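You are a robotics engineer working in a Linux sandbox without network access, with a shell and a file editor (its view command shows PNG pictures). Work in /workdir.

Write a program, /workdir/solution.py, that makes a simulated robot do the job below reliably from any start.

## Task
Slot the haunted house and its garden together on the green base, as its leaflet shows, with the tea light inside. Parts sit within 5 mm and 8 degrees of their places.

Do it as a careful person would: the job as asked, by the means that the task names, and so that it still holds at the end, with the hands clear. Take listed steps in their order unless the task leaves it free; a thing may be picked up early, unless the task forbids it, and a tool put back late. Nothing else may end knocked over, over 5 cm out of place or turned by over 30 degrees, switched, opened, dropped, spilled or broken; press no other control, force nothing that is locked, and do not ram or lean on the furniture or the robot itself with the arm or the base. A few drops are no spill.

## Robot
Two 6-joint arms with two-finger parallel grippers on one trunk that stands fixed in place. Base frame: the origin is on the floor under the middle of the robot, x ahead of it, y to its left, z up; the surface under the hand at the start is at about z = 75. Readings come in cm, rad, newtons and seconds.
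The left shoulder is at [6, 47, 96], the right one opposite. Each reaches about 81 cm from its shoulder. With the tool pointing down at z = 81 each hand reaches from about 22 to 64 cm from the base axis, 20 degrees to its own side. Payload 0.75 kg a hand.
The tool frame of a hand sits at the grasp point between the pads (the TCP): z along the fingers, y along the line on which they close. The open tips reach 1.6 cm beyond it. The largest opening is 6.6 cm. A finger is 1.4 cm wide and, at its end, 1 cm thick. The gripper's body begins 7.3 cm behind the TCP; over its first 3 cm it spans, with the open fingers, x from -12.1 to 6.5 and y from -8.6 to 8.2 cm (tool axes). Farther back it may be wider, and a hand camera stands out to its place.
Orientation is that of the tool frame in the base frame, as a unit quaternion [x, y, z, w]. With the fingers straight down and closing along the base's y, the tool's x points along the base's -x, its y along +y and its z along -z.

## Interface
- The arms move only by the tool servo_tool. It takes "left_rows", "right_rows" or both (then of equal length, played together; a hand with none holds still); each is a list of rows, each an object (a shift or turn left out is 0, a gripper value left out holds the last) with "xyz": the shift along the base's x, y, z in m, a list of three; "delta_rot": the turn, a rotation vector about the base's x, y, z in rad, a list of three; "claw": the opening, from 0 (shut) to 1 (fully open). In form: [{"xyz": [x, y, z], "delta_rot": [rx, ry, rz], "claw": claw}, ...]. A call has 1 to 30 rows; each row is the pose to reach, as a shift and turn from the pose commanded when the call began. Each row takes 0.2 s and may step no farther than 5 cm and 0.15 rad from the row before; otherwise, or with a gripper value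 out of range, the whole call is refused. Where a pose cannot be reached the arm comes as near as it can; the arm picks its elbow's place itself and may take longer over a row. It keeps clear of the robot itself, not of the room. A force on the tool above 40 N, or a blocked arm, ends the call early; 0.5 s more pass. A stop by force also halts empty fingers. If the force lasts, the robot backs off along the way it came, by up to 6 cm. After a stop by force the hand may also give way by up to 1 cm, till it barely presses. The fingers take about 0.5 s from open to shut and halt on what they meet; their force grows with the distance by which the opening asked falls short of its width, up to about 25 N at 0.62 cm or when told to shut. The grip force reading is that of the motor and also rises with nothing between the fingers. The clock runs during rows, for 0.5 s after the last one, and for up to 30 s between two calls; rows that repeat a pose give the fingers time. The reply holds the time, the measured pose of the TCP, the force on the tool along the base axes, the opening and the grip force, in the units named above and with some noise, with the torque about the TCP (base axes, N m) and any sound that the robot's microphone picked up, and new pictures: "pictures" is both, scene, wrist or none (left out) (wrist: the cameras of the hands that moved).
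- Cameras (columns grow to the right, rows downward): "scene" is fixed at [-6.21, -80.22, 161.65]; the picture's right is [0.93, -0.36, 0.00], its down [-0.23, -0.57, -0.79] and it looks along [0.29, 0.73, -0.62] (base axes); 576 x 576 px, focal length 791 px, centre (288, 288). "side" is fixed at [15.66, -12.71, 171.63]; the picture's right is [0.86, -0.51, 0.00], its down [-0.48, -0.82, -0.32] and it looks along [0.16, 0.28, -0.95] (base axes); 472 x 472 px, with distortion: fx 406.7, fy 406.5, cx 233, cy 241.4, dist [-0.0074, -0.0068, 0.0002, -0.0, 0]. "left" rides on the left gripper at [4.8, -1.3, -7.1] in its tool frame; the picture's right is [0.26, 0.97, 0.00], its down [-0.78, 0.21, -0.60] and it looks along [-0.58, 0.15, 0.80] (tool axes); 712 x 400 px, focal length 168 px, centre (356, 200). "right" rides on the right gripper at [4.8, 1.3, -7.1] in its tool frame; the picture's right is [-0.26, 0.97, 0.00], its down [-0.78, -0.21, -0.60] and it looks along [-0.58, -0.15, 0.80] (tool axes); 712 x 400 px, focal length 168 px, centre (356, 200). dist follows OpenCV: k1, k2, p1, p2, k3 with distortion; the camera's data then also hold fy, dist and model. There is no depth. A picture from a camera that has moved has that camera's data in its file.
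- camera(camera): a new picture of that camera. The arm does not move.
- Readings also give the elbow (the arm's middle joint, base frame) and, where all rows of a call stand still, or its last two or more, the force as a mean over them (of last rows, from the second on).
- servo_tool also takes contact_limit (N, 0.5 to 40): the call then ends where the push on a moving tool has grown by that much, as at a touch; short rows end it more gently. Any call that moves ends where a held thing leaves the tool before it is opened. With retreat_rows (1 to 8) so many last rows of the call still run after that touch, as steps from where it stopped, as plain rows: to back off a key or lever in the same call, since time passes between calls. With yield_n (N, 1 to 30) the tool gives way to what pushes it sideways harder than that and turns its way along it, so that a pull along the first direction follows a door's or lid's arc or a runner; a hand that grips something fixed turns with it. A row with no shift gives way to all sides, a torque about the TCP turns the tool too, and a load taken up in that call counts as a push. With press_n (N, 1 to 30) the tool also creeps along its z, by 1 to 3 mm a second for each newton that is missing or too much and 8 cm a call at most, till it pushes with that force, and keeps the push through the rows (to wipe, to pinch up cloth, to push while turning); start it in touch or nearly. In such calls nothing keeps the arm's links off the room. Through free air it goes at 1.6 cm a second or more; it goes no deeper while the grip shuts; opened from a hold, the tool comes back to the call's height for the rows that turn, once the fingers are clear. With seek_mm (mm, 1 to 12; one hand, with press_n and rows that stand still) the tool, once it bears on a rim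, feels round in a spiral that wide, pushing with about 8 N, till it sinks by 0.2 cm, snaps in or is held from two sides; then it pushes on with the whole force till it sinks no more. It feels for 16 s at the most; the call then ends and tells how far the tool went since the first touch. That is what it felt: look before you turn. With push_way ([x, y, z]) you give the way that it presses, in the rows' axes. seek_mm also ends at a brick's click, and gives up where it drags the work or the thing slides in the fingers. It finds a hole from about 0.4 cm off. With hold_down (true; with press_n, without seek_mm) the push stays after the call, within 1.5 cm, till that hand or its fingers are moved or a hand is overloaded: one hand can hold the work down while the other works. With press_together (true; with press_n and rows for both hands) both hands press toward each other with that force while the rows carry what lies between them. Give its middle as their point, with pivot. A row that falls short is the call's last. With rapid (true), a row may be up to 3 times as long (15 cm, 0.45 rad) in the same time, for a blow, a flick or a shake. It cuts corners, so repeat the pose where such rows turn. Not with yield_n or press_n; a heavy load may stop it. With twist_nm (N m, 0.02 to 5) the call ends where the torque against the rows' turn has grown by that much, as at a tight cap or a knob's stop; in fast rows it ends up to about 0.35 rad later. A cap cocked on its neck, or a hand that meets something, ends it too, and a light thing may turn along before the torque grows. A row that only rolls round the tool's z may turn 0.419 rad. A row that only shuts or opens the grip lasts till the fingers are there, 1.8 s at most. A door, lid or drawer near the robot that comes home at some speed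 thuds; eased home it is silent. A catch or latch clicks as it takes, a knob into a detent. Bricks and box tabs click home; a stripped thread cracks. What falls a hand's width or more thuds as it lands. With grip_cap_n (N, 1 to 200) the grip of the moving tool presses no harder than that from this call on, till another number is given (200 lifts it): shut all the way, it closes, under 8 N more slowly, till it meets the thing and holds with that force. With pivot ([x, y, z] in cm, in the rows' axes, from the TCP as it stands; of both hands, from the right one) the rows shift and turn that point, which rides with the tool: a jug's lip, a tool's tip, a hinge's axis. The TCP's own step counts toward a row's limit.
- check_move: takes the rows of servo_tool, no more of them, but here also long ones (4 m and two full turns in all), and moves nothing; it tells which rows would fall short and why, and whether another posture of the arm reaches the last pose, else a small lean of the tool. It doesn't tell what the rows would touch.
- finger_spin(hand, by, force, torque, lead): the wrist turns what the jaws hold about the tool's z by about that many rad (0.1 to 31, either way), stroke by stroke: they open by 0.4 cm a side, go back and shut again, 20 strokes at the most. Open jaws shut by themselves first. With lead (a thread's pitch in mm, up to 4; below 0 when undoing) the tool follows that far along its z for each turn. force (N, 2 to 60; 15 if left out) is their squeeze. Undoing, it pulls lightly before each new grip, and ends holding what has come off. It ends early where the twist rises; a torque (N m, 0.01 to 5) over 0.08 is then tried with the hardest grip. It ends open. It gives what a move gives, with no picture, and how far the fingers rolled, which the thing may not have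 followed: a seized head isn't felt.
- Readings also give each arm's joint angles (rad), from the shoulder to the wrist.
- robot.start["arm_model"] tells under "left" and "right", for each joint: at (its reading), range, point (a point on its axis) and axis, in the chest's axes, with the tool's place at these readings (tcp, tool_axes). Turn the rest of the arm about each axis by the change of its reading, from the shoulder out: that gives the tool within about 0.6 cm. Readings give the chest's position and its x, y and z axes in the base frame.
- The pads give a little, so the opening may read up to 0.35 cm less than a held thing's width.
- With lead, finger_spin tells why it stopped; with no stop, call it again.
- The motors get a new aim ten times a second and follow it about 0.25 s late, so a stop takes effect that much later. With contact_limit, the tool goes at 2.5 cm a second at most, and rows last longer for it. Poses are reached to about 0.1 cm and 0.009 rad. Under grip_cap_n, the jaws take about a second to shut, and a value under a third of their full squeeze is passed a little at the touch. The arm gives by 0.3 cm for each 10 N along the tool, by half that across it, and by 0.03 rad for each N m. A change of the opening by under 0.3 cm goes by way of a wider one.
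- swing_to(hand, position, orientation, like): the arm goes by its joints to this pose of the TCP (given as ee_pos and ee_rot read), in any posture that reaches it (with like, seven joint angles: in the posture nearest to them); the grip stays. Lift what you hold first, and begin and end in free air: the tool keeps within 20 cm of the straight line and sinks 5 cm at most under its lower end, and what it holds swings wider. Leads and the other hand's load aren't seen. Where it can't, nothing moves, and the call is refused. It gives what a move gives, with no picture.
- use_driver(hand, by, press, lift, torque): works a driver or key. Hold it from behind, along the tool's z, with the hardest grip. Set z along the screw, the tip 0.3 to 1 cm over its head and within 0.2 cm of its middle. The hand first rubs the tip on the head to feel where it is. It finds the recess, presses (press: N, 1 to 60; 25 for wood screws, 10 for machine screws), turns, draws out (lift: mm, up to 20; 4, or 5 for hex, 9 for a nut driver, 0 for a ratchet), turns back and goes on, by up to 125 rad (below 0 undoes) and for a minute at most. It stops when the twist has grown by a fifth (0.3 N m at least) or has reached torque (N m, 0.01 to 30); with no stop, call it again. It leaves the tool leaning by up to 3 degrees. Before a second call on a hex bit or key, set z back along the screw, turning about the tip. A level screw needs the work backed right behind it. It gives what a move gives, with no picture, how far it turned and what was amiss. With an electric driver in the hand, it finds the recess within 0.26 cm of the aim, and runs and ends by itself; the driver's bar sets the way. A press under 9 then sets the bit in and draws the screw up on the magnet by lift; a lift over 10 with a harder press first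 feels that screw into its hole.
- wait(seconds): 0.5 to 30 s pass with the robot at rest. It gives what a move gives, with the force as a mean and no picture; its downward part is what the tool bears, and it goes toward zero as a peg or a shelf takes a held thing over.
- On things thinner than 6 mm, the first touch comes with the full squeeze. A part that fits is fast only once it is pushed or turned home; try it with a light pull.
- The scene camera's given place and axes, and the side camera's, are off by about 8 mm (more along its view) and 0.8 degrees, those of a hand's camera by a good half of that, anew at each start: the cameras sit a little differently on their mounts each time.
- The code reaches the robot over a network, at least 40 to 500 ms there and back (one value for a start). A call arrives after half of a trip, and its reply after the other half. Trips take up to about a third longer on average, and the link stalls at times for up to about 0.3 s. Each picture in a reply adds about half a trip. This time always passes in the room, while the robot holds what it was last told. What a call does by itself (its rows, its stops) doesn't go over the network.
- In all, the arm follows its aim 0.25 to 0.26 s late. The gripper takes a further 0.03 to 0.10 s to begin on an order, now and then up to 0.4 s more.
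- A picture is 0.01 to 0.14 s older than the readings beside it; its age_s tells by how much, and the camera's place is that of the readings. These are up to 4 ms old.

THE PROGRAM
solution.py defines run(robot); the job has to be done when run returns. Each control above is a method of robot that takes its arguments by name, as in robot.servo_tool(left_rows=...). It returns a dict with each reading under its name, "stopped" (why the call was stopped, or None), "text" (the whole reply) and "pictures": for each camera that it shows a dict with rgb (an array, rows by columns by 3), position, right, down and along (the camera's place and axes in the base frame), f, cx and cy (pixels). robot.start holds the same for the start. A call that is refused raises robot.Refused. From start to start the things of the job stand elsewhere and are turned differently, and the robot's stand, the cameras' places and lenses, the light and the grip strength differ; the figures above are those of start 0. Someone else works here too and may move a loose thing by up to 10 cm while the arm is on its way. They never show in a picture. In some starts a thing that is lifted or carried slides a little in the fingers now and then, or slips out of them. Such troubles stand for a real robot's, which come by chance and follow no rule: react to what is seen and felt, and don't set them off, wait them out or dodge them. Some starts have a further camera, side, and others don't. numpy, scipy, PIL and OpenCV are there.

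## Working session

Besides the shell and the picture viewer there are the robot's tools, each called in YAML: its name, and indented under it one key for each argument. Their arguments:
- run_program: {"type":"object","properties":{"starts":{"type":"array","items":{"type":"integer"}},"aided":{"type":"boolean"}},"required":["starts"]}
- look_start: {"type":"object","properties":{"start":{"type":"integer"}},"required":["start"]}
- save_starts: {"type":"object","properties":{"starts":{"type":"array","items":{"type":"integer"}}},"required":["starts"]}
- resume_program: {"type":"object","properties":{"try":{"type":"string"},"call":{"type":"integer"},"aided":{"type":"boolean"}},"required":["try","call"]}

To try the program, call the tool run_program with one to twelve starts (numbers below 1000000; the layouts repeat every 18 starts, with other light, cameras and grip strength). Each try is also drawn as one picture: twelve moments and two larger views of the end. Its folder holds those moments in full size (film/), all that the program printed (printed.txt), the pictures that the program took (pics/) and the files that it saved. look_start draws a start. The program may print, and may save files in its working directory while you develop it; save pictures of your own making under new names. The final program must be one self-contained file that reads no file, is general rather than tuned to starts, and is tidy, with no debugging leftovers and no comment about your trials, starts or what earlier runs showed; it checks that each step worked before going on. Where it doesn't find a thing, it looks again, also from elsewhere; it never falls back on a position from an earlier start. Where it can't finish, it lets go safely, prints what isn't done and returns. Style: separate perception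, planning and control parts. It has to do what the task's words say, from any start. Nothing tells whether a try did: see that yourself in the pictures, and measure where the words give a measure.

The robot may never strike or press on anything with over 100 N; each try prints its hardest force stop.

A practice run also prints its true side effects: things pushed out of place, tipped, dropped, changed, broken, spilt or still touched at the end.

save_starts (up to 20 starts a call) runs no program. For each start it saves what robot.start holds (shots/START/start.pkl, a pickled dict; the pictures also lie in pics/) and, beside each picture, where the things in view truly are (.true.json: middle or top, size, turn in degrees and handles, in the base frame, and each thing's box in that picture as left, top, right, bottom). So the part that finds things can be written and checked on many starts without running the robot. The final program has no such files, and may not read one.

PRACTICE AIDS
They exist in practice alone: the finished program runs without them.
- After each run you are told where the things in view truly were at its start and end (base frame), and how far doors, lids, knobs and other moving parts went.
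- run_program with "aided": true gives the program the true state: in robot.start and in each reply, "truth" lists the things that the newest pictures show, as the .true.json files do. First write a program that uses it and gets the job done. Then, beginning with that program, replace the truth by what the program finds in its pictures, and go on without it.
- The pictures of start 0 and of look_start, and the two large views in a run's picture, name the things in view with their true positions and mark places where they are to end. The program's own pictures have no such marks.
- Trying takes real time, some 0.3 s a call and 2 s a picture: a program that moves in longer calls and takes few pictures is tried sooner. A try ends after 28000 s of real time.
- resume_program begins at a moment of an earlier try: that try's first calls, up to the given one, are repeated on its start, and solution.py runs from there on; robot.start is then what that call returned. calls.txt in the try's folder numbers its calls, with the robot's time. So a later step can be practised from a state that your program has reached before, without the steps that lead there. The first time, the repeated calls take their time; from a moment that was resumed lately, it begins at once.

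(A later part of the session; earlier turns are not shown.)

```bash
cd /workdir; cat dev/src/m3*.py
```

```text
# ==================================================================================================
# Planning
# ==================================================================================================

FREE = 2.5
ROOMY, TIGHT = np.array([1.0, 1.0, 1.5]), np.array([0.35, 0.3, 0.5])
STEEPEST = 52.0
UNSTEADY = ("roof", "bat")
TABLE = box(-50, 150, -150, 150, TABLE_Z - 10, TABLE_Z, HIDDEN)
UNSEEN = (box(0, 150, -150, 150, TABLE_Z, TABLE_Z + 13, HIDDEN), box(58, 150, -150, 150, TABLE_Z, 101, HIDDEN))
NEIGHBOURS = box(-20, 30, -60, -17, -BOARD, 3.0, HIDDEN)
GRIP_AXES = pose(yaw=90, roll=180)
HAND_DOWN = pose(yaw=180, roll=180)


def outline_points(solids, pitch):
    points = np.concatenate([np.r_[solid.corners, solid.edge_point] for solid in solids])
    return points[np.unique(np.round(points / pitch), axis=0, return_index=True)[1]]


FINGER_POINTS = {sign: np.r_[FINGERS[sign][0].corners, outline_points(FINGERS[sign], 1.0)] for sign in (-1, 1)}
PALM_POINTS = {side: outline_points([*PALM, CAMERA_HOUSING[side]], 1.5) for side in SIDES}
FOREARM_POINTS = outline_points([FOREARM], 3.0)


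def other(side):
    return SIDES[1 - SIDES.index(side)]


def reachable(chain, tool):
    """The joints for a tool pose, if they stay off their limits and off a straight elbow or wrist."""
    joints = chain.solve(tool)
    if joints is None or joints[4] < 0.3 or stretch(chain, tool) > 0.98:
        return None
    return joints if within_limits(chain, joints, 0.14) else None


def within_limits(chain, joints, margin):
    return bool((joints > chain.limits[:, 0] + margin).all() and (joints < chain.limits[:, 1] - margin).all())


def stretch(chain, tool):
    """The share of the arm's length that a tool pose takes."""
    length = np.linalg.norm(chain.elbow - chain.shoulder) + np.linalg.norm(chain.wrist - chain.elbow)
    return np.linalg.norm(apply(tool @ inverse(chain.tool), chain.wrist) - chain.shoulder) / length


def from_blocks(blocks, points):
    """The least distance of points from convex blocks, each (frame's inverse, solid, margin)."""
    return min(solid.distance(apply(frame, points)).min() - margin for frame, solid, margin in blocks)


class Obstacles:
    """What one arm has to keep clear of: the ground, the robot's body and the things."""

    def __init__(self, world, side, without=None, with_other_arm=True):
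        self.side, self.chain, self.error = side, world.chains[side], world.error(side)
        self.ground = [(np.eye(4), TABLE, 0.0)]
        self.ground += [(inverse(world.frame(name)), SHAPES[name].solids[0], 0.0)
                        for name in BOARDS if name in world.local]
        self.body = [(np.eye(4), STAND, 0.0)]
        self.body += [(pose(*-chain.shoulder), solid, 0.0) for chain in world.chains.values() for solid in ARM_FOOT]
        self.blocks = [(np.eye(4), solid, 0.0) for solid in UNSEEN]
        if "leaflet" in world.local:
            self.blocks = [(inverse(world.frame("leaflet")), SHAPES["leaflet"].solids[0], 0.0),
                           (inverse(world.frame("garden rack")), NEIGHBOURS, 0.0)]
        clouds = [np.zeros((1, 4))]
        for name in world.things():
            if SHAPES[name].kind != "fixture" and name != without and world.parent[name] != side:
                points = apply(world.frame(name), SHAPES[name].points)
                unsteady = name in UNSTEADY and world.parent[name] == "base" and name != SUPPORT.get(without)
                clouds.append(np.c_[points, np.full(len(points), 0.4 * unsteady)])
        self.points, self.margins = np.split(np.concatenate(clouds), [3], axis=1)
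        self.tree = cKDTree(self.points)
        if with_other_arm:
            self.add_arm(world, other(side))

    def add_arm(self, world, side):
        tool = world.frame(side)
        self.blocks += [(inverse(tool @ local), solid, 0.5) for solid, local in hand_solids(side, world.gaps[side])]
        self.blocks.append((inverse(world.chains[side].forearm(world.true_joints(side))), FOREARM, 1.5))

    def part_clearance(self, name, frame):
        points = apply(frame, SHAPES[name].points[::2])
        return min(from_blocks(self.ground + self.body + self.blocks, points),
                   self.tree.query(points, distance_upper_bound=6)[0].min())

    def from_hand(self, tool, gap, points, margins=0.0):
        """The least distance of points from the hand."""
        points = apply(inverse(tool), points)
        near = (np.abs(points - [-3, 0, -10]) < [14, 13, 16]).all(1)
        points, margins = points[near], np.broadcast_to(margins, near.shape)[near]
        return min((solid.distance(points - local[:3, 3]) - margins).min(initial=np.inf)
                   for solid, local in hand_solids(self.side, gap))

    def clearances(self, joints, gap):
        """The least distances of hand and forearm from the ground, the body and the things.

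        The robot guards its body by its readings, so the hand has to be clear of it by these as well.
        """
        tool = self.chain.forward(joints)
        hand = np.concatenate([PALM_POINTS[self.side]] +
                              [FINGER_POINTS[sign] + [0, sign * gap / 2, 0] for sign in (-1, 1)])
        arm = np.r_[apply(tool, hand), apply(self.chain.forearm(joints), FOREARM_POINTS)]
        body = from_blocks(self.body, arm)
        if body < FREE + 2:
            body = min(body, from_blocks(self.body, apply(self.chain.forward(joints - self.error), hand)))
        things = min(from_blocks(self.blocks, arm), self.from_hand(tool, gap, self.points, self.margins[:, 0]))
        return np.array([from_blocks(self.ground, arm), body, things])

    def clearance(self, joints, gap):
        return self.clearances(joints, gap).min()


class Traveller:
    """Finds ways through free air for one arm and what it holds."""

    def __init__(self, world, side, gap=None, with_other_arm=True):
        self.chain, self.start = world.chains[side], world.true_joints(side)
        self.gap = max(world.gaps[side], gap or 0)
        self.obstacles = Obstacles(world, side, with_other_arm=with_other_arm)
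        self.load = world.held(side)
        self.grip = world.local.get(self.load)

    def clearance(self, joints):
        least = self.obstacles.clearance(joints, self.gap)
        if self.load:
            least = min(least, self.obstacles.part_clearance(self.load, self.chain.forward(joints) @ self.grip))
        return least

    def raised(self, tool, height, slant=0.0):
        """The joints for a pose this much higher, drawn towards the shoulder where the reach is short."""
        inward = unit((self.chain.shoulder - tool[:3, 3]) * [1, 1, 0])
        for draw in (0, 0.05, 0.12, 0.25, 0.5, 1.0):
            lifted = moved(tool, height * (UP + slant + draw * inward))
            if stretch(self.chain, lifted) < 0.986 - 0.0012 * min(height, 10):
                joints = self.chain.solve(lifted)
                if joints is not None and within_limits(self.chain, joints, 0.1):
                    return joints
        return None

    def slant(self, tool):
        """The sideways shift for each cm of height with which hand and load rise most freely from a pose."""
        def crowding(slant):
            rises = [self.raised(tool, height, slant) for height in (1, 2, 3, 4.5, 6, 8)]
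            return sum(9 if joints is None else max(1.8 - self.clearance(joints), 0) ** 2 for joints in rises)

        backwards = tool[:3, 2] / tool[2, 2] - UP
        return min((0 * backwards, backwards / 2, backwards), key=crowding)

    def free_above(self, tool, least=0.0, slant=0.0):
        """The joints for the lowest pose above a tool pose that lies in free air, or else the freest."""
        best = (-np.inf, None)
        for height in np.arange(least, least + 17, 1.0):
            joints = self.raised(tool, height, slant)
            if joints is not None:
                best = max(best, (min(self.clearance(joints), FREE), joints), key=lambda entry: entry[0])
                if best[0] >= FREE:
                    break
        return best[1]

    def _is_clear(self, stations, needed):
        for start, end in zip(stations, stations[1:]):
            count = int(np.abs((end - start) * [60, 60, 45, 25, 25, 12]).max() / 1.5) + 2
            shares = np.random.default_rng(0).permutation(np.linspace(0, 1, count))
            if any(self.clearance(start + share * (end - start)) < needed for share in shares):
                return False
        return True

    def route(self, goal):
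        """Stations in joint space that lead to the goal, by way of higher poses or a detour if need be."""
        needed = min(FREE - 0.5, self.clearance(self.start) - 0.3, self.clearance(goal) - 0.3)
        draws = np.random.default_rng(0).standard_normal((16, 6)) * [0.3, 0.2, 0.3, 0.3, 0.3, 0.3]
        high = [0.5, 0, 0, 0.5, 0.5, 0.5] * (self.start + goal) + [0, -0.3, 1.7, 0, 0, 0]
        detours = [[parking(self.chain)], *([joints] for joints in high + draws
                                            if joints[4] > 0.3 and within_limits(self.chain, joints, 0.14))]
        for between, height in itertools.product([[], *detours], (0, 92, 97, 102, 108, 114)):
            tops = [self.raised(tool, height - tool[2, 3]) if height > (tool := self.chain.forward(end))[2, 3]
                    else end for end in (self.start, goal)]
            if all(top is not None for top in tops):
                stations = [self.start, tops[0], *between, tops[1], goal]
                if self._is_clear(stations, needed):
                    return stations[1:]
        return None


def parking(chain):
    """The joints at which an arm is out of the other's way."""
    return chain.solve(moved(HAND_DOWN, chain.shoulder + [24, -np.sign(chain.shoulder[1]) * 8, 10]))


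@dataclass
class Place:
    """A pose for a part, given in a parent, and the height above it at which the part is first guided."""

    parent: str
    local: np.ndarray
    entry: float = 0.0
    final: bool = False

    def frame(self, world):
        return world.frame(self.parent) @ self.local


def final_place(name):
    parent = SUPPORT.get(name, "base")
    return Place(parent, inverse(STEPS.get(parent, np.eye(4))) @ STEPS[name], ENTRY.get(name, TAB_DEPTH), True)


def opening(name, releasing=False):
    """The gap with which the fingers come to a part, or leave it."""
    shape = SHAPES[name]
    return min(MAX_GAP, shape.width + ((2.4, 1.1) if shape.round else (1.6, 0.8))[releasing])


def grips(name):
    """The ways to hold a part, as the tool's pose in the part's frame and a cost."""
    shape = SHAPES[name]
    reach = pose(*((0.5 if shape.round else 0.0) * UP - TIP))
    limit, askew = (162, (0, -22, 22, -44, 44)) if shape.kind == "pumpkin" else (45, (0,))
    return [(pose(0, y, z, pitch=twist, roll=tilt) @ GRIP_AXES @ reach, 0.7 * rank + abs(twist) / 4)
            for rank, (y, z) in enumerate(shape.pinches) for twist in askew
            for tilt in range(-limit, limit + 1, 18 if twist else 9)]


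def spins(name):
    """The turns about its own z that leave a part as it is."""
    return [pose(yaw=yaw) for yaw in range(0, 360, 15 if SHAPES[name].round else 180)]


def levelled(name, frame):
    """The pose of a round part, spun so that its y is level."""
    rise = frame[2, :2]
    if SHAPES[name].round and np.linalg.norm(rise) > 0.2:
        return frame @ pose(yaw=np.degrees(np.arctan2(rise[1], rise[0])))
    return frame


class Handling:
    """Rates the ways in which the arms can take a part from a pose or leave it there."""

    def __init__(self, world, name, frame, taking):
        self.name, self.frame, self.chains = name, levelled(name, frame), world.chains
        self.gap = opening(name, not taking)
        self.obstacles = {side: Obstacles(world, side, name, with_other_arm=False) for side in SIDES}
        self.own = apply(self.frame, SHAPES[name].points)
        self.spun, self.reached, self.rated = self.frame @ np.array(spins(name)), {}, {}

    def postures(self, side, grip):
        """The spins at which an arm reaches a grip, each with a cost that leaves out the obstacles."""
        chain, key = self.chains[side], (side, grip.tobytes())
        if key not in self.reached:
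            tools, found = self.spun @ grip, []
            leans = np.degrees(np.arccos(np.clip(-tools[:, 2, 2], -1, 1)))
            for index in np.flatnonzero((leans < STEEPEST) & (np.abs(tools[:, 2, 1]) < 0.4)):
                tool = tools[index]
                if (joints := reachable(chain, tool)) is not None:
                    strains = [leans[index] / 25, tool[2, 1] / 0.12, joints[5] / 3.5,
                               max(stretch(chain, tool) - 0.94, 0) / 0.03, max(0.7 - joints[4], 0) / 0.3]
                    found.append((np.square(strains).sum(), joints, self.spun[index]))
            self.reached[key] = sorted(found, key=lambda entry: entry[0])
        return self.reached[key]

    def best(self, side, grip):
        """The least cost of a grip, and the part's pose with the spin that gives it."""
        key, best = (side, grip.tobytes()), (np.inf, None)
        if key not in self.rated:
            for cost, joints, frame in self.postures(side, grip):
                if cost < best[0]:
                    cost += self._crowding(side, joints, frame @ grip, best[0] - cost)
                    best = min(best, (cost, frame), key=lambda entry: entry[0])
            self.rated[key] = best
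        return self.rated[key]

    def _crowding(self, side, joints, tool, bound):
        """The cost of the tightest spots on the way straight up from a tool pose."""
        obstacles, least, cost = self.obstacles[side], np.full(3, np.inf), 0.0
        for height in (0, 1.5, 3.5, 6, 9):
            raised = moved(tool, height * UP)
            joints = self.chains[side].solve(raised) if height else joints
            if joints is None:
                return cost if height > 6 else np.inf
            least = np.minimum(least, obstacles.clearances(joints, self.gap))
            if least.min() < -0.1 or obstacles.from_hand(raised, self.gap, self.own) < 0.03:
                return np.inf
            cost = ([2, 8, 5] * np.maximum(ROOMY - least, 0) ** 2 + 30 * np.maximum(TIGHT - least, 0)).sum()
            if cost > bound:
                break
        return cost


def best_leg(source, target, choices, limit=np.inf):
    """The cheapest of the (side, grip, cost) choices that suits both ends, as (cost, side, grip).

    Where none is cheaper than the limit, that is returned, with no side and no grip.
    """
    ends, bounds, best = [end for end in (source, target) if end], [], (limit, None, None)
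    for side, grip, cost in choices:
        if cost < limit and all(end.postures(side, grip) for end in ends):
            bounds.append((cost + sum(end.postures(side, grip)[0][0] for end in ends), side, grip, cost))
    for bound, side, grip, cost in sorted(bounds, key=lambda entry: entry[0]):
        if bound < best[0]:
            for end in ends:
                cost += end.best(side, grip)[0] if cost < best[0] else 0
            best = min(best, (cost, side, grip), key=lambda entry: entry[0])
    return best


def spare_slots(world, name):
    """Free slots or holes of the base in which a part can stand for a while."""
    shape = SHAPES[name]
    half, lowest = shape.foot
    places = {"plate": [Place("base", pose(x, y, -TAB_DEPTH - lowest), TAB_DEPTH)
                        for x, y, length in sorted(SLOTS["base"], key=lambda slot: -slot[2]) if length >= half],
              "pumpkin": [Place("base", pose(x, y), PEG) for x, y in HOLES["base"]]}.get(shape.kind, [])
    obstacles = Obstacles(world, SIDES[0], name, with_other_arm=False)
    return [place for place in places
            if obstacles.tree.query(apply(place.frame(world), shape.points))[0].min() > 0.8]


def spare_ground(world, name, boards=BOARDS, most=5):
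    """Free, even spots on the boards where a part can lie for a while."""
    shape, found = SHAPES[name], []
    obstacles = Obstacles(world, SIDES[0], name, with_other_arm=False)
    support = 2.0 if shape.round else shape.radius - 1.5
    for board in boards:
        half_x, half_y = SHAPES[board].corners.max(0)[:2] - support - 0.5
        pits = [(x, y + along) for x, y, half in SLOTS[board] for along in np.linspace(-half, half, 7)]
        pits += [*HOLES[board], *([(3, 0), *arc(3, 0, 2)] if board == "base" else [])]
        for spot in itertools.product(np.arange(-half_x, half_x, 1.0), np.arange(-half_y, half_y, 1.0)):
            centre = apply(world.frame(board), [*spot, 1.5])
            room = obstacles.tree.query(centre)[0] - shape.radius
            if room > 2.4 and (not shape.round or np.linalg.norm(np.subtract(pits, spot), axis=1).min() > 1.9):
                far = max(np.linalg.norm(centre - world.chains[side].shoulder) for side in SIDES)
                found.append((far - 2 * min(room, 5), board, spot, centre))
    kept = []
    for _, board, spot, centre in sorted(found, key=lambda entry: entry[0]):
        if len(kept) < most and all(np.linalg.norm(centre - entry[2]) > 6 for entry in kept):
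            kept.append((board, spot, centre))
    rests = list(itertools.product(shape.rests[1:], range(0, 360, 90))) if shape.kind == "pumpkin" else [(0, 0)]
    return [Place(board, pose(*spot) @ resting(shape, *rest)) for board, spot, _ in kept for rest in rests]


@dataclass
class Transfer:
    """One arm takes a part from `source` with a grip and leaves it at a place."""

    cost: float
    side: str
    grip: np.ndarray
    source: np.ndarray
    place: Place


RELAY_COST = 7.0
STRANDED = 40.0


def built_up(world, name):
    """A copy of the world in which the steps before that of a part are done."""
    later = world.copy()
    for part in itertools.takewhile(lambda part: part != name, STEPS):
        later.put(part, "base", STEPS[part], SEATED)
    return later


def plan_transfer(world, name, failed=(), later=None):
    """The next move of a part: to its final place or, where no grip serves both ends, to a spare one.

    Grips like the `failed` (side, grip) cost more. Given a `later` world, the part is set aside on a rack.
    """
    def surcharge(side, grip):
        return 3 * sum(side == hand and np.abs(to_twist(inverse(grip) @ tried) / spread(1, 12)).max() < 1
                       for hand, tried in failed)

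    def stops():
        if not later:
            yield from ((place, RELAY_COST) for place in spare_slots(world, name))
        if SHAPES[name].kind != "plate":
            yield from ((place, RELAY_COST + 4) for place in spare_ground(world, name, BOARDS[bool(later):]))

    holder = world.parent[name] if world.parent[name] in SIDES else None
    any_grip = [(side, grip, cost + surcharge(side, grip)) for side in SIDES for grip, cost in grips(name)]
    from_above = [(side, grip, cost + angle_between(grip[:3, 2], -UP) / 3) for side, grip, cost in any_grip]
    first = [(holder, inverse(world.local[name]), 0)] if holder else any_grip
    source = None if holder else Handling(world, name, world.frame(name), True)
    final = final_place(name)
    goal = Handling(later or world, name, final.frame(later or world), False)
    best = (np.inf,) * 5 if later else (*best_leg(source, goal, first), goal, final)
    for place, detour in stops():
        if best[0] < detour + 4:
            break
        stop = Handling(world, name, place.frame(world), True)
        cost, side, grip = best_leg(source, stop, first, best[0] - detour - 2)
        if side and (holder or mismatch(SHAPES[name], stop.frame, source.frame) > 1):
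            onward = Handling(later, name, place.frame(world), True) if later else stop
            rest, last, _ = best_leg(onward, goal, any_grip, best[0] - detour - cost)
            cost += detour + (rest if last else STRANDED + best_leg(onward, None, from_above)[0])
            best = min(best, (cost, side, grip, stop, place), key=lambda option: option[0])
    cost, side, grip, target, place = best
    if not np.isfinite(cost):
        return None
    local = inverse(world.frame(place.parent)) @ target.best(side, grip)[1]
    return Transfer(cost, side, grip, source and source.best(side, grip)[1], replace(place, local=local))


def hemmed_in(world, name):
    """Whether a part had better be set aside before the others go up round it."""
    later = built_up(world, name)
    left = plan_transfer(later, name)
    if left and left.cost < 25:
        return False
    aside = plan_transfer(world, name, later=later)
    return bool(aside) and (not left or aside.cost + 5 < left.cost)


def sight_line(side):
    """A frame at a hand's camera whose z points at the part of the picture that the fingers leave free."""
    return pose(*CAMERA_MOUNT[side][:3, 3], pitch=-12)


def viewpoints(world, side, target, obstacles, elevations=(25, 42, 60), distances=(17, 22, 29)):
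    """For each direction, the nearest reachable and free pose from which a camera looks at a point."""
    for elevation, azimuth in itertools.product(elevations, range(0, 360, 30)):
        for distance, spin in itertools.product(distances, (180, 0, 90, -90)):
            sight = pose(*target, yaw=azimuth, pitch=-90 - elevation) @ pose(z=-distance, yaw=spin)
            tool = sight @ inverse(sight_line(side))
            joints = reachable(world.chains[side], tool)
            if (joints is not None and abs(joints[3]) < 1.4 and stretch(world.chains[side], tool) < 0.96 and
                    obstacles.clearance(joints, MAX_GAP) > FREE + 0.7):
                yield joints
                break


def blur_left(world, side, joints, name):
    """How uncertain a part's corners would still be after a look from these joints."""
    twin = world.supposing(side, joints)
    twin.gaps[side] = MAX_GAP
    edges = visible_edges(twin, View(twin, side), name)
    weight = edges.weight * np.where(edges.known.all(1), 1, 0.5)
    weight *= min(1.0, INDEPENDENT_EDGES / (weight.sum() + 1e-9))
    shape = SHAPES[name]
    carry = adjoint(pose(*shape.centre))
    prior = carry @ np.diag(spread((0.3 if shape.round else 0.1, 0.3, 0.3), 4) ** 2) @ carry.T
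    after = np.linalg.inv(np.linalg.inv(prior) + (edges.rows.T * weight) @ edges.rows / EDGE_NOISE ** 2)
    corners = shape.corners * [0, 0, 1] if shape.round else shape.corners
    pull = np.concatenate([np.broadcast_to(np.eye(3), (len(corners), 3, 3)), -skew(corners)], axis=2)
    return np.sqrt(np.einsum("nij,jk,nik->", pull, after, pull) / len(corners))


def best_viewpoints(world, side, name, obstacles):
    """Joints from which an arm can look at a part, the most telling first."""
    target, now = world.centre(name), world.true_joints(side)
    found = list(viewpoints(world, side, target, obstacles))
    if world.gaps[side] > MAX_GAP - 0.5 and obstacles.clearance(now, MAX_GAP) > FREE:
        found.append(now)
    return sorted(found, key=lambda joints: blur_left(world, side, joints, name) + 0.008 * np.abs(joints - now).max())


def search_viewpoint(world, side, spot, taken, distances):
    """Joints from which an arm looks closely down at a spot, away from the camera places already taken."""
    chain, now = world.chains[side], world.true_joints(side)

    def cost(joints):
        camera = apply(chain.forward(joints), CAMERA_MOUNT[side][:3, 3])
        apart = min([np.linalg.norm(camera - place) for place in taken] + [14])
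        return np.abs(joints - now).max() - apart / 3 + np.linalg.norm(camera - spot) / 3

    obstacles = Obstacles(world, side, with_other_arm=False)
    return min(viewpoints(world, side, spot, obstacles, (45, 60, 75), distances), key=cost, default=None)
```

```bash
cd /workdir; cat dev/src/m4*.py; cat dev/build.py; ls dev; cat dev/lk.py
```

```text
# ==================================================================================================
# Control
# ==================================================================================================

DEAD_BAND = np.array([4.6, 13.0, 6.2, 2.6, 2.3, 5.3]) / 1000
SCATTER = np.array([2.2, 2.5, 3.0, 2.2, 2.6, 3.2]) / 1000
ENCODER_STEP = 0.00153
ROW_SHIFT, ROW_TURN, ROWS_PER_CALL = 3.5, 0.125, 21


class Setback(Exception):
    """A step did not work out, and the part has to be looked at afresh."""


class Arms:
    """Moves the arms through joint angles, and takes up the play of each joint as it reverses.

    `aim` holds the readings at which an arm would rest if nothing touched it, and `play` how far each
    joint's command stands off that.
    """

    def __init__(self, robot, world):
        self.robot, self.world, self.reply = robot, world, robot.start
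        self.aim = dict(world.joints)
        self.play = {side: np.zeros(6) for side in SIDES}

    def _call(self, **arguments):
        try:
            self.reply = self.robot.servo_tool(**arguments)
        except self.robot.Refused as refusal:
            raise Setback(f"a move was refused ({refusal})") from refusal
        self.world.read(self.reply)
        return self.reply

    def pictures(self, sides):
        """Views of the hands' cameras, with the arms at rest."""
        reply = self._call(pictures="wrist", **{side + "_rows": [{"xyz": [0, 0, 0]}] for side in sides})
        self.world.age()
        return [View(self.world, side, reply["pictures"][side]) for side in sides]

    def grip(self, side, gap):
        self._call(**{side + "_rows": [{"xyz": [0, 0, 0], "claw": gap / MAX_GAP}] * 2})

    def _send(self, side, commands, gap=None, **options):
        """Plays commanded joints, from the present ones on. Returns whether nothing stopped the arm."""
        chain, tools = self.world.chains[side], []
        for last, command in zip(commands, commands[1:]):
            step = to_twist(inverse(chain.forward(last)) @ chain.forward(command))
            count = int(max(np.linalg.norm(step[:3]) / 4.2, np.linalg.norm(step[3:]) / 0.14)) + 1
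            tools += [chain.forward(joints) for joints in np.linspace(last, command, count + 1)[1:]]
        origin = chain.forward(commands[0])
        for first in range(0, len(tools), ROWS_PER_CALL):
            batch = tools[first:first + ROWS_PER_CALL]
            rows = [{"xyz": list((tool - origin)[:3, 3] / 100),
                     "delta_rot": list(to_twist(tool @ inverse(origin))[3:])} for tool in batch]
            if gap is not None:
                rows[0]["claw"] = gap / MAX_GAP
            if self._call(**{side + "_rows": rows}, **options)["stopped"]:
                return False
            origin = batch[-1]
        return True

    def follow(self, side, path, gap=None, pressing=False, **options):
        """Takes an arm through true joints, one for each row. Returns whether nothing stopped it.

        When pressing, the arm is taken to stand off its aim by contact rather than by friction.
        """
        before, play = self.world.joints[side], self.play[side]
        aim = self.aim[side] if pressing else before
        commands = [aim + play]
        for joints in path - self.world.error(side):
            moving = np.abs(joints - aim) > 0.45 * ENCODER_STEP
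            play = np.where(moving, np.sign(joints - aim) * DEAD_BAND, play)
            aim = np.where(moving, joints, aim)
            commands.append(aim + play)
        done = self._send(side, commands, gap, **options)
        after = self.world.joints[side]
        if not pressing:
            stuck = np.abs(after - before) < 1.5 * ENCODER_STEP
            play = np.where(stuck, np.clip(commands[-1] - after, -DEAD_BAND, DEAD_BAND), play)
        self.aim[side] = aim if pressing and done else after
        self.play[side] = play if done else np.zeros(6)
        return done

    def relax(self, side):
        """Takes the push off an arm, so that nothing springs when the fingers open."""
        self._send(side, [self.aim[side] + self.play[side], self.world.joints[side]])
        self.aim[side], self.play[side] = self.world.joints[side], np.zeros(6)

    def travel(self, side, stations, gap=None):
        """Goes through stations in joint space at an even pace, and ends gently."""
        chain, last, path = self.world.chains[side], self.world.true_joints(side), []
        for station in stations:
            tools = [chain.forward(joints) for joints in np.linspace(last, station, 25)]
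            steps = np.array([to_twist(inverse(first) @ second) for first, second in zip(tools, tools[1:])])
            rows = 24 * (np.linalg.norm(steps.reshape(-1, 2, 3), axis=2) / [ROW_SHIFT, ROW_TURN]).max()
            if rows > 0.02:
                path += list(np.linspace(last, station, int(rows) + 2)[1:])
            last = station
        path = path or [last]
        if len(path) > 2:
            path.insert(-1, 0.3 * path[-2] + 0.7 * path[-1])
        return self.follow(side, path, gap) and np.linalg.norm(self.miss(side, chain.forward(last))[:3]) < 3

    def line(self, side, tool, pace=1.0, pressing=False, **options):
        """Moves the tool straight to a pose, by `pace` cm a row."""
        chain = self.world.chains[side]
        start = chain.forward(self.aim[side] + self.world.error(side)) if pressing else self.world.frame(side)
        step = to_twist(inverse(start) @ tool)
        count = int(max(np.linalg.norm(step[:3]) / pace, np.linalg.norm(step[3:]) / 0.06)) + 1
        path = [chain.solve(start @ from_twist(step * share)) for share in np.linspace(0, 1, count + 1)[1:]]
        return all(joints is not None for joints in path) and self.follow(side, path, None, pressing, **options)

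    def miss(self, side, tool, about=np.eye(4)):
        """The twist that is left to a tool pose, in a frame that rides with the tool."""
        return to_twist(inverse(self.world.frame(side) @ about) @ tool @ about)

    def dip(self, side, depth, **options):
        """Lowers the tool by the shoulder alone, so that no other joint adds its scatter."""
        return self.follow(side, [self.world.chains[side].swung(self.world.true_joints(side), -depth)], **options)

    def _correction(self, side, miss, effect):
        """The turns that best remove a miss, given that each joint that moves adds some scatter."""
        options = []
        for chosen in itertools.product((0, 1), repeat=6):
            used = effect * chosen
            turns = np.linalg.solve(used.T @ used + np.eye(6) / 0.15 ** 2, used.T @ miss)
            scatter = SCATTER * np.where(turns * self.play[side] < 0, 1.4, 1)
            options.append((((used @ turns - miss) ** 2).sum() + ((used * scatter) ** 2).sum(), turns))
        return min(options, key=lambda option: option[0])[1]

    def settle(self, side, tool, about, tolerance, tries=4, dipping=False):
        """Corrects by the joint readings. Returns the miss that is left, in units of the tolerance.

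        Before dipping, a miss along the arc of the shoulder counts by its height alone.
        """
        world = self.world
        for attempt in range(tries + 1):
            miss, scale = self.miss(side, tool, about), np.diag(1 / tolerance)
            effect = adjoint(inverse(world.frame(side) @ about)) @ world.chains[side].twists(world.true_joints(side))
            if dipping:
                scale[:, 2] -= (np.arange(6) != 2) * effect[:, 1] / effect[2, 1] / tolerance
            left = np.abs(scale @ miss).max()
            if left < 1 or attempt == tries:
                return left
            if np.linalg.norm(miss[:3]) > 0.8 or np.linalg.norm(miss[3:]) > 0.1:
                self.line(side, tool, 0.7)
            else:
                turns = self._correction(side, scale @ miss, scale @ effect)
                if not turns.any():
                    return left
                self.follow(side, [world.true_joints(side) + turns])
"""build.py [dev] [only=a,b] [state=path]"""
import glob,sys,json
src=''.join(open(f).read() for f in sorted(glob.glob('/workdir/dev/src/m*.py')))
cfg=dict(a.split('=') for a in sys.argv[1:] if '=' in a)
if 'only' in cfg: cfg['only']=cfg['only'].split(',')
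if 'dev' in sys.argv:
    src+=open('/workdir/dev/devblock.py').read().replace("json.load(open('/workdir/dev/cfg.json'))",repr(cfg)).replace("exec(open('/workdir/dev/hooks.py').read())",open('/workdir/dev/hooks.py').read())
compile(src,'solution.py','exec');open('/workdir/solution.py','w').write(src);print(len(src.split('\n')),'lines',cfg)
a.png
an2.pkl
an2.py
an3.py
an4.pkl
an4.py
an5.py
b.png
b1.py
b2.py
b3.py
b4.py
ba0.pkl
ba0.py
bak
build.py
c.png
d1.py
d2.py
devblock.py
e1.py
e2.py
e3.py
e4.py
e5.py
e6.py
e7.py
ed.py
eng.py
f1.py
fake.py
fb.py
fb2.py
fb3.py
fb_a.pkl
fb_b.pkl
fing.py
geo.py
hooks.py
hull.py
j1.py
j2.pkl
j2.py
j3.py
j4.py
k1.py
lawn0.py
leaf.py
lf.py
lib0.py
lk.py
m0.png
m1.png
mont.py
o1.txt
o2.txt
p1.py
p2.py
p3.py
p4.py
rect0.py
rect1.py
rect2.py
s1.py
show.py
shown.pkl
src
t1.py
t10.py
t11.py
t12.py
t13.py
t14.py
t15.py
t2.py
t3.py
t4.py
t5.py
t6.py
t7.py
t8.py
t9.py
truth.py
w6.pkl
import sys;sys.path.insert(0,'dev')
import eng
from eng import *
model=pickle.load(open('/workdir/runs/006_start6/log.pkl','rb'))[0]['arm_model']
CH={a:Chain(model[a],np.array([0,0,96.])) for a in SIDES}
def rundir(r):
    a,_,b=str(r).partition('.');return glob.glob(f'/workdir/runs/{int(a):03d}_start{b or "*"}')[0]
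def log(r): return {e['n']:e for e in pickle.load(open(rundir(r)+'/log.pkl','rb'))}
def looks(r,want=None):
    with open(rundir(r)+'/looks.pkl','rb') as f:
        while True:
            try: L=pickle.load(f)
            except EOFError: return
            if want is None or L['n'] in want: yield L
def world_of(snap):
    w=World.__new__(World);w.__dict__.update({k:copy.copy(v) for k,v in snap.items()});w.chains=CH;return w
def views_of(L,w):
    g=dict(w.gain);out=[]
    for s,png in L['views']:
        v=View(w,s);v.rgb=cv2.imdecode(png,1).astype(np.float32)*g.get(s,np.float32(1));v.blur=blur_of(v.rgb);out.append(v)
    return out
def rel(T): return f"{T[:3,3]} {np.degrees(to_twist(T)[3:])}"
def crop_at(w,v,name,hw=110,hh=75):
    c=v.project(apply(inverse(w.frame(eye(v.side),v))@w.frame(name,v),SHAPES[name].centre))
    x=int(np.clip(c[0],hw,712-hw));y=int(np.clip(c[1],hh,400-hh));return (x-hw,y-hh,x+hw,y+hh)
if __name__=='__main__':
    # lk.py run n,n,n cols mode(full|crop|raw|both) [scale]
    ims=[];lab=[];mode=sys.argv[4];sc=int(sys.argv[5]) if len(sys.argv)>5 else (1 if mode=='full' else 3)
    want=sys.argv[2].split(',')
    for L in looks(sys.argv[1],[int(x.rstrip('lr')) for x in want]):
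        w=world_of(L['after'])
        for v in views_of(L,w):
            if not (str(L['n']) in want or f"{L['n']}{v.side[0]}" in want): continue
            f=L['focus'] if L['focus'] in w.local else 'base'
            c=None if mode=='full' else crop_at(w,v,f,330//sc,225//sc)
            if mode in('raw','both'): ims.append(overlay(w,v,[],sc,c));lab.append(f"{L['n']}{v.side[0]}")
            if mode!='raw': ims.append(overlay(w,v,w.things()+[v.side],sc,c));lab.append(f"{L['n']}{v.side[0]}")
    cv2.imwrite('/workdir/dev/a.png',mont(ims,int(sys.argv[3]),1,lab))
```

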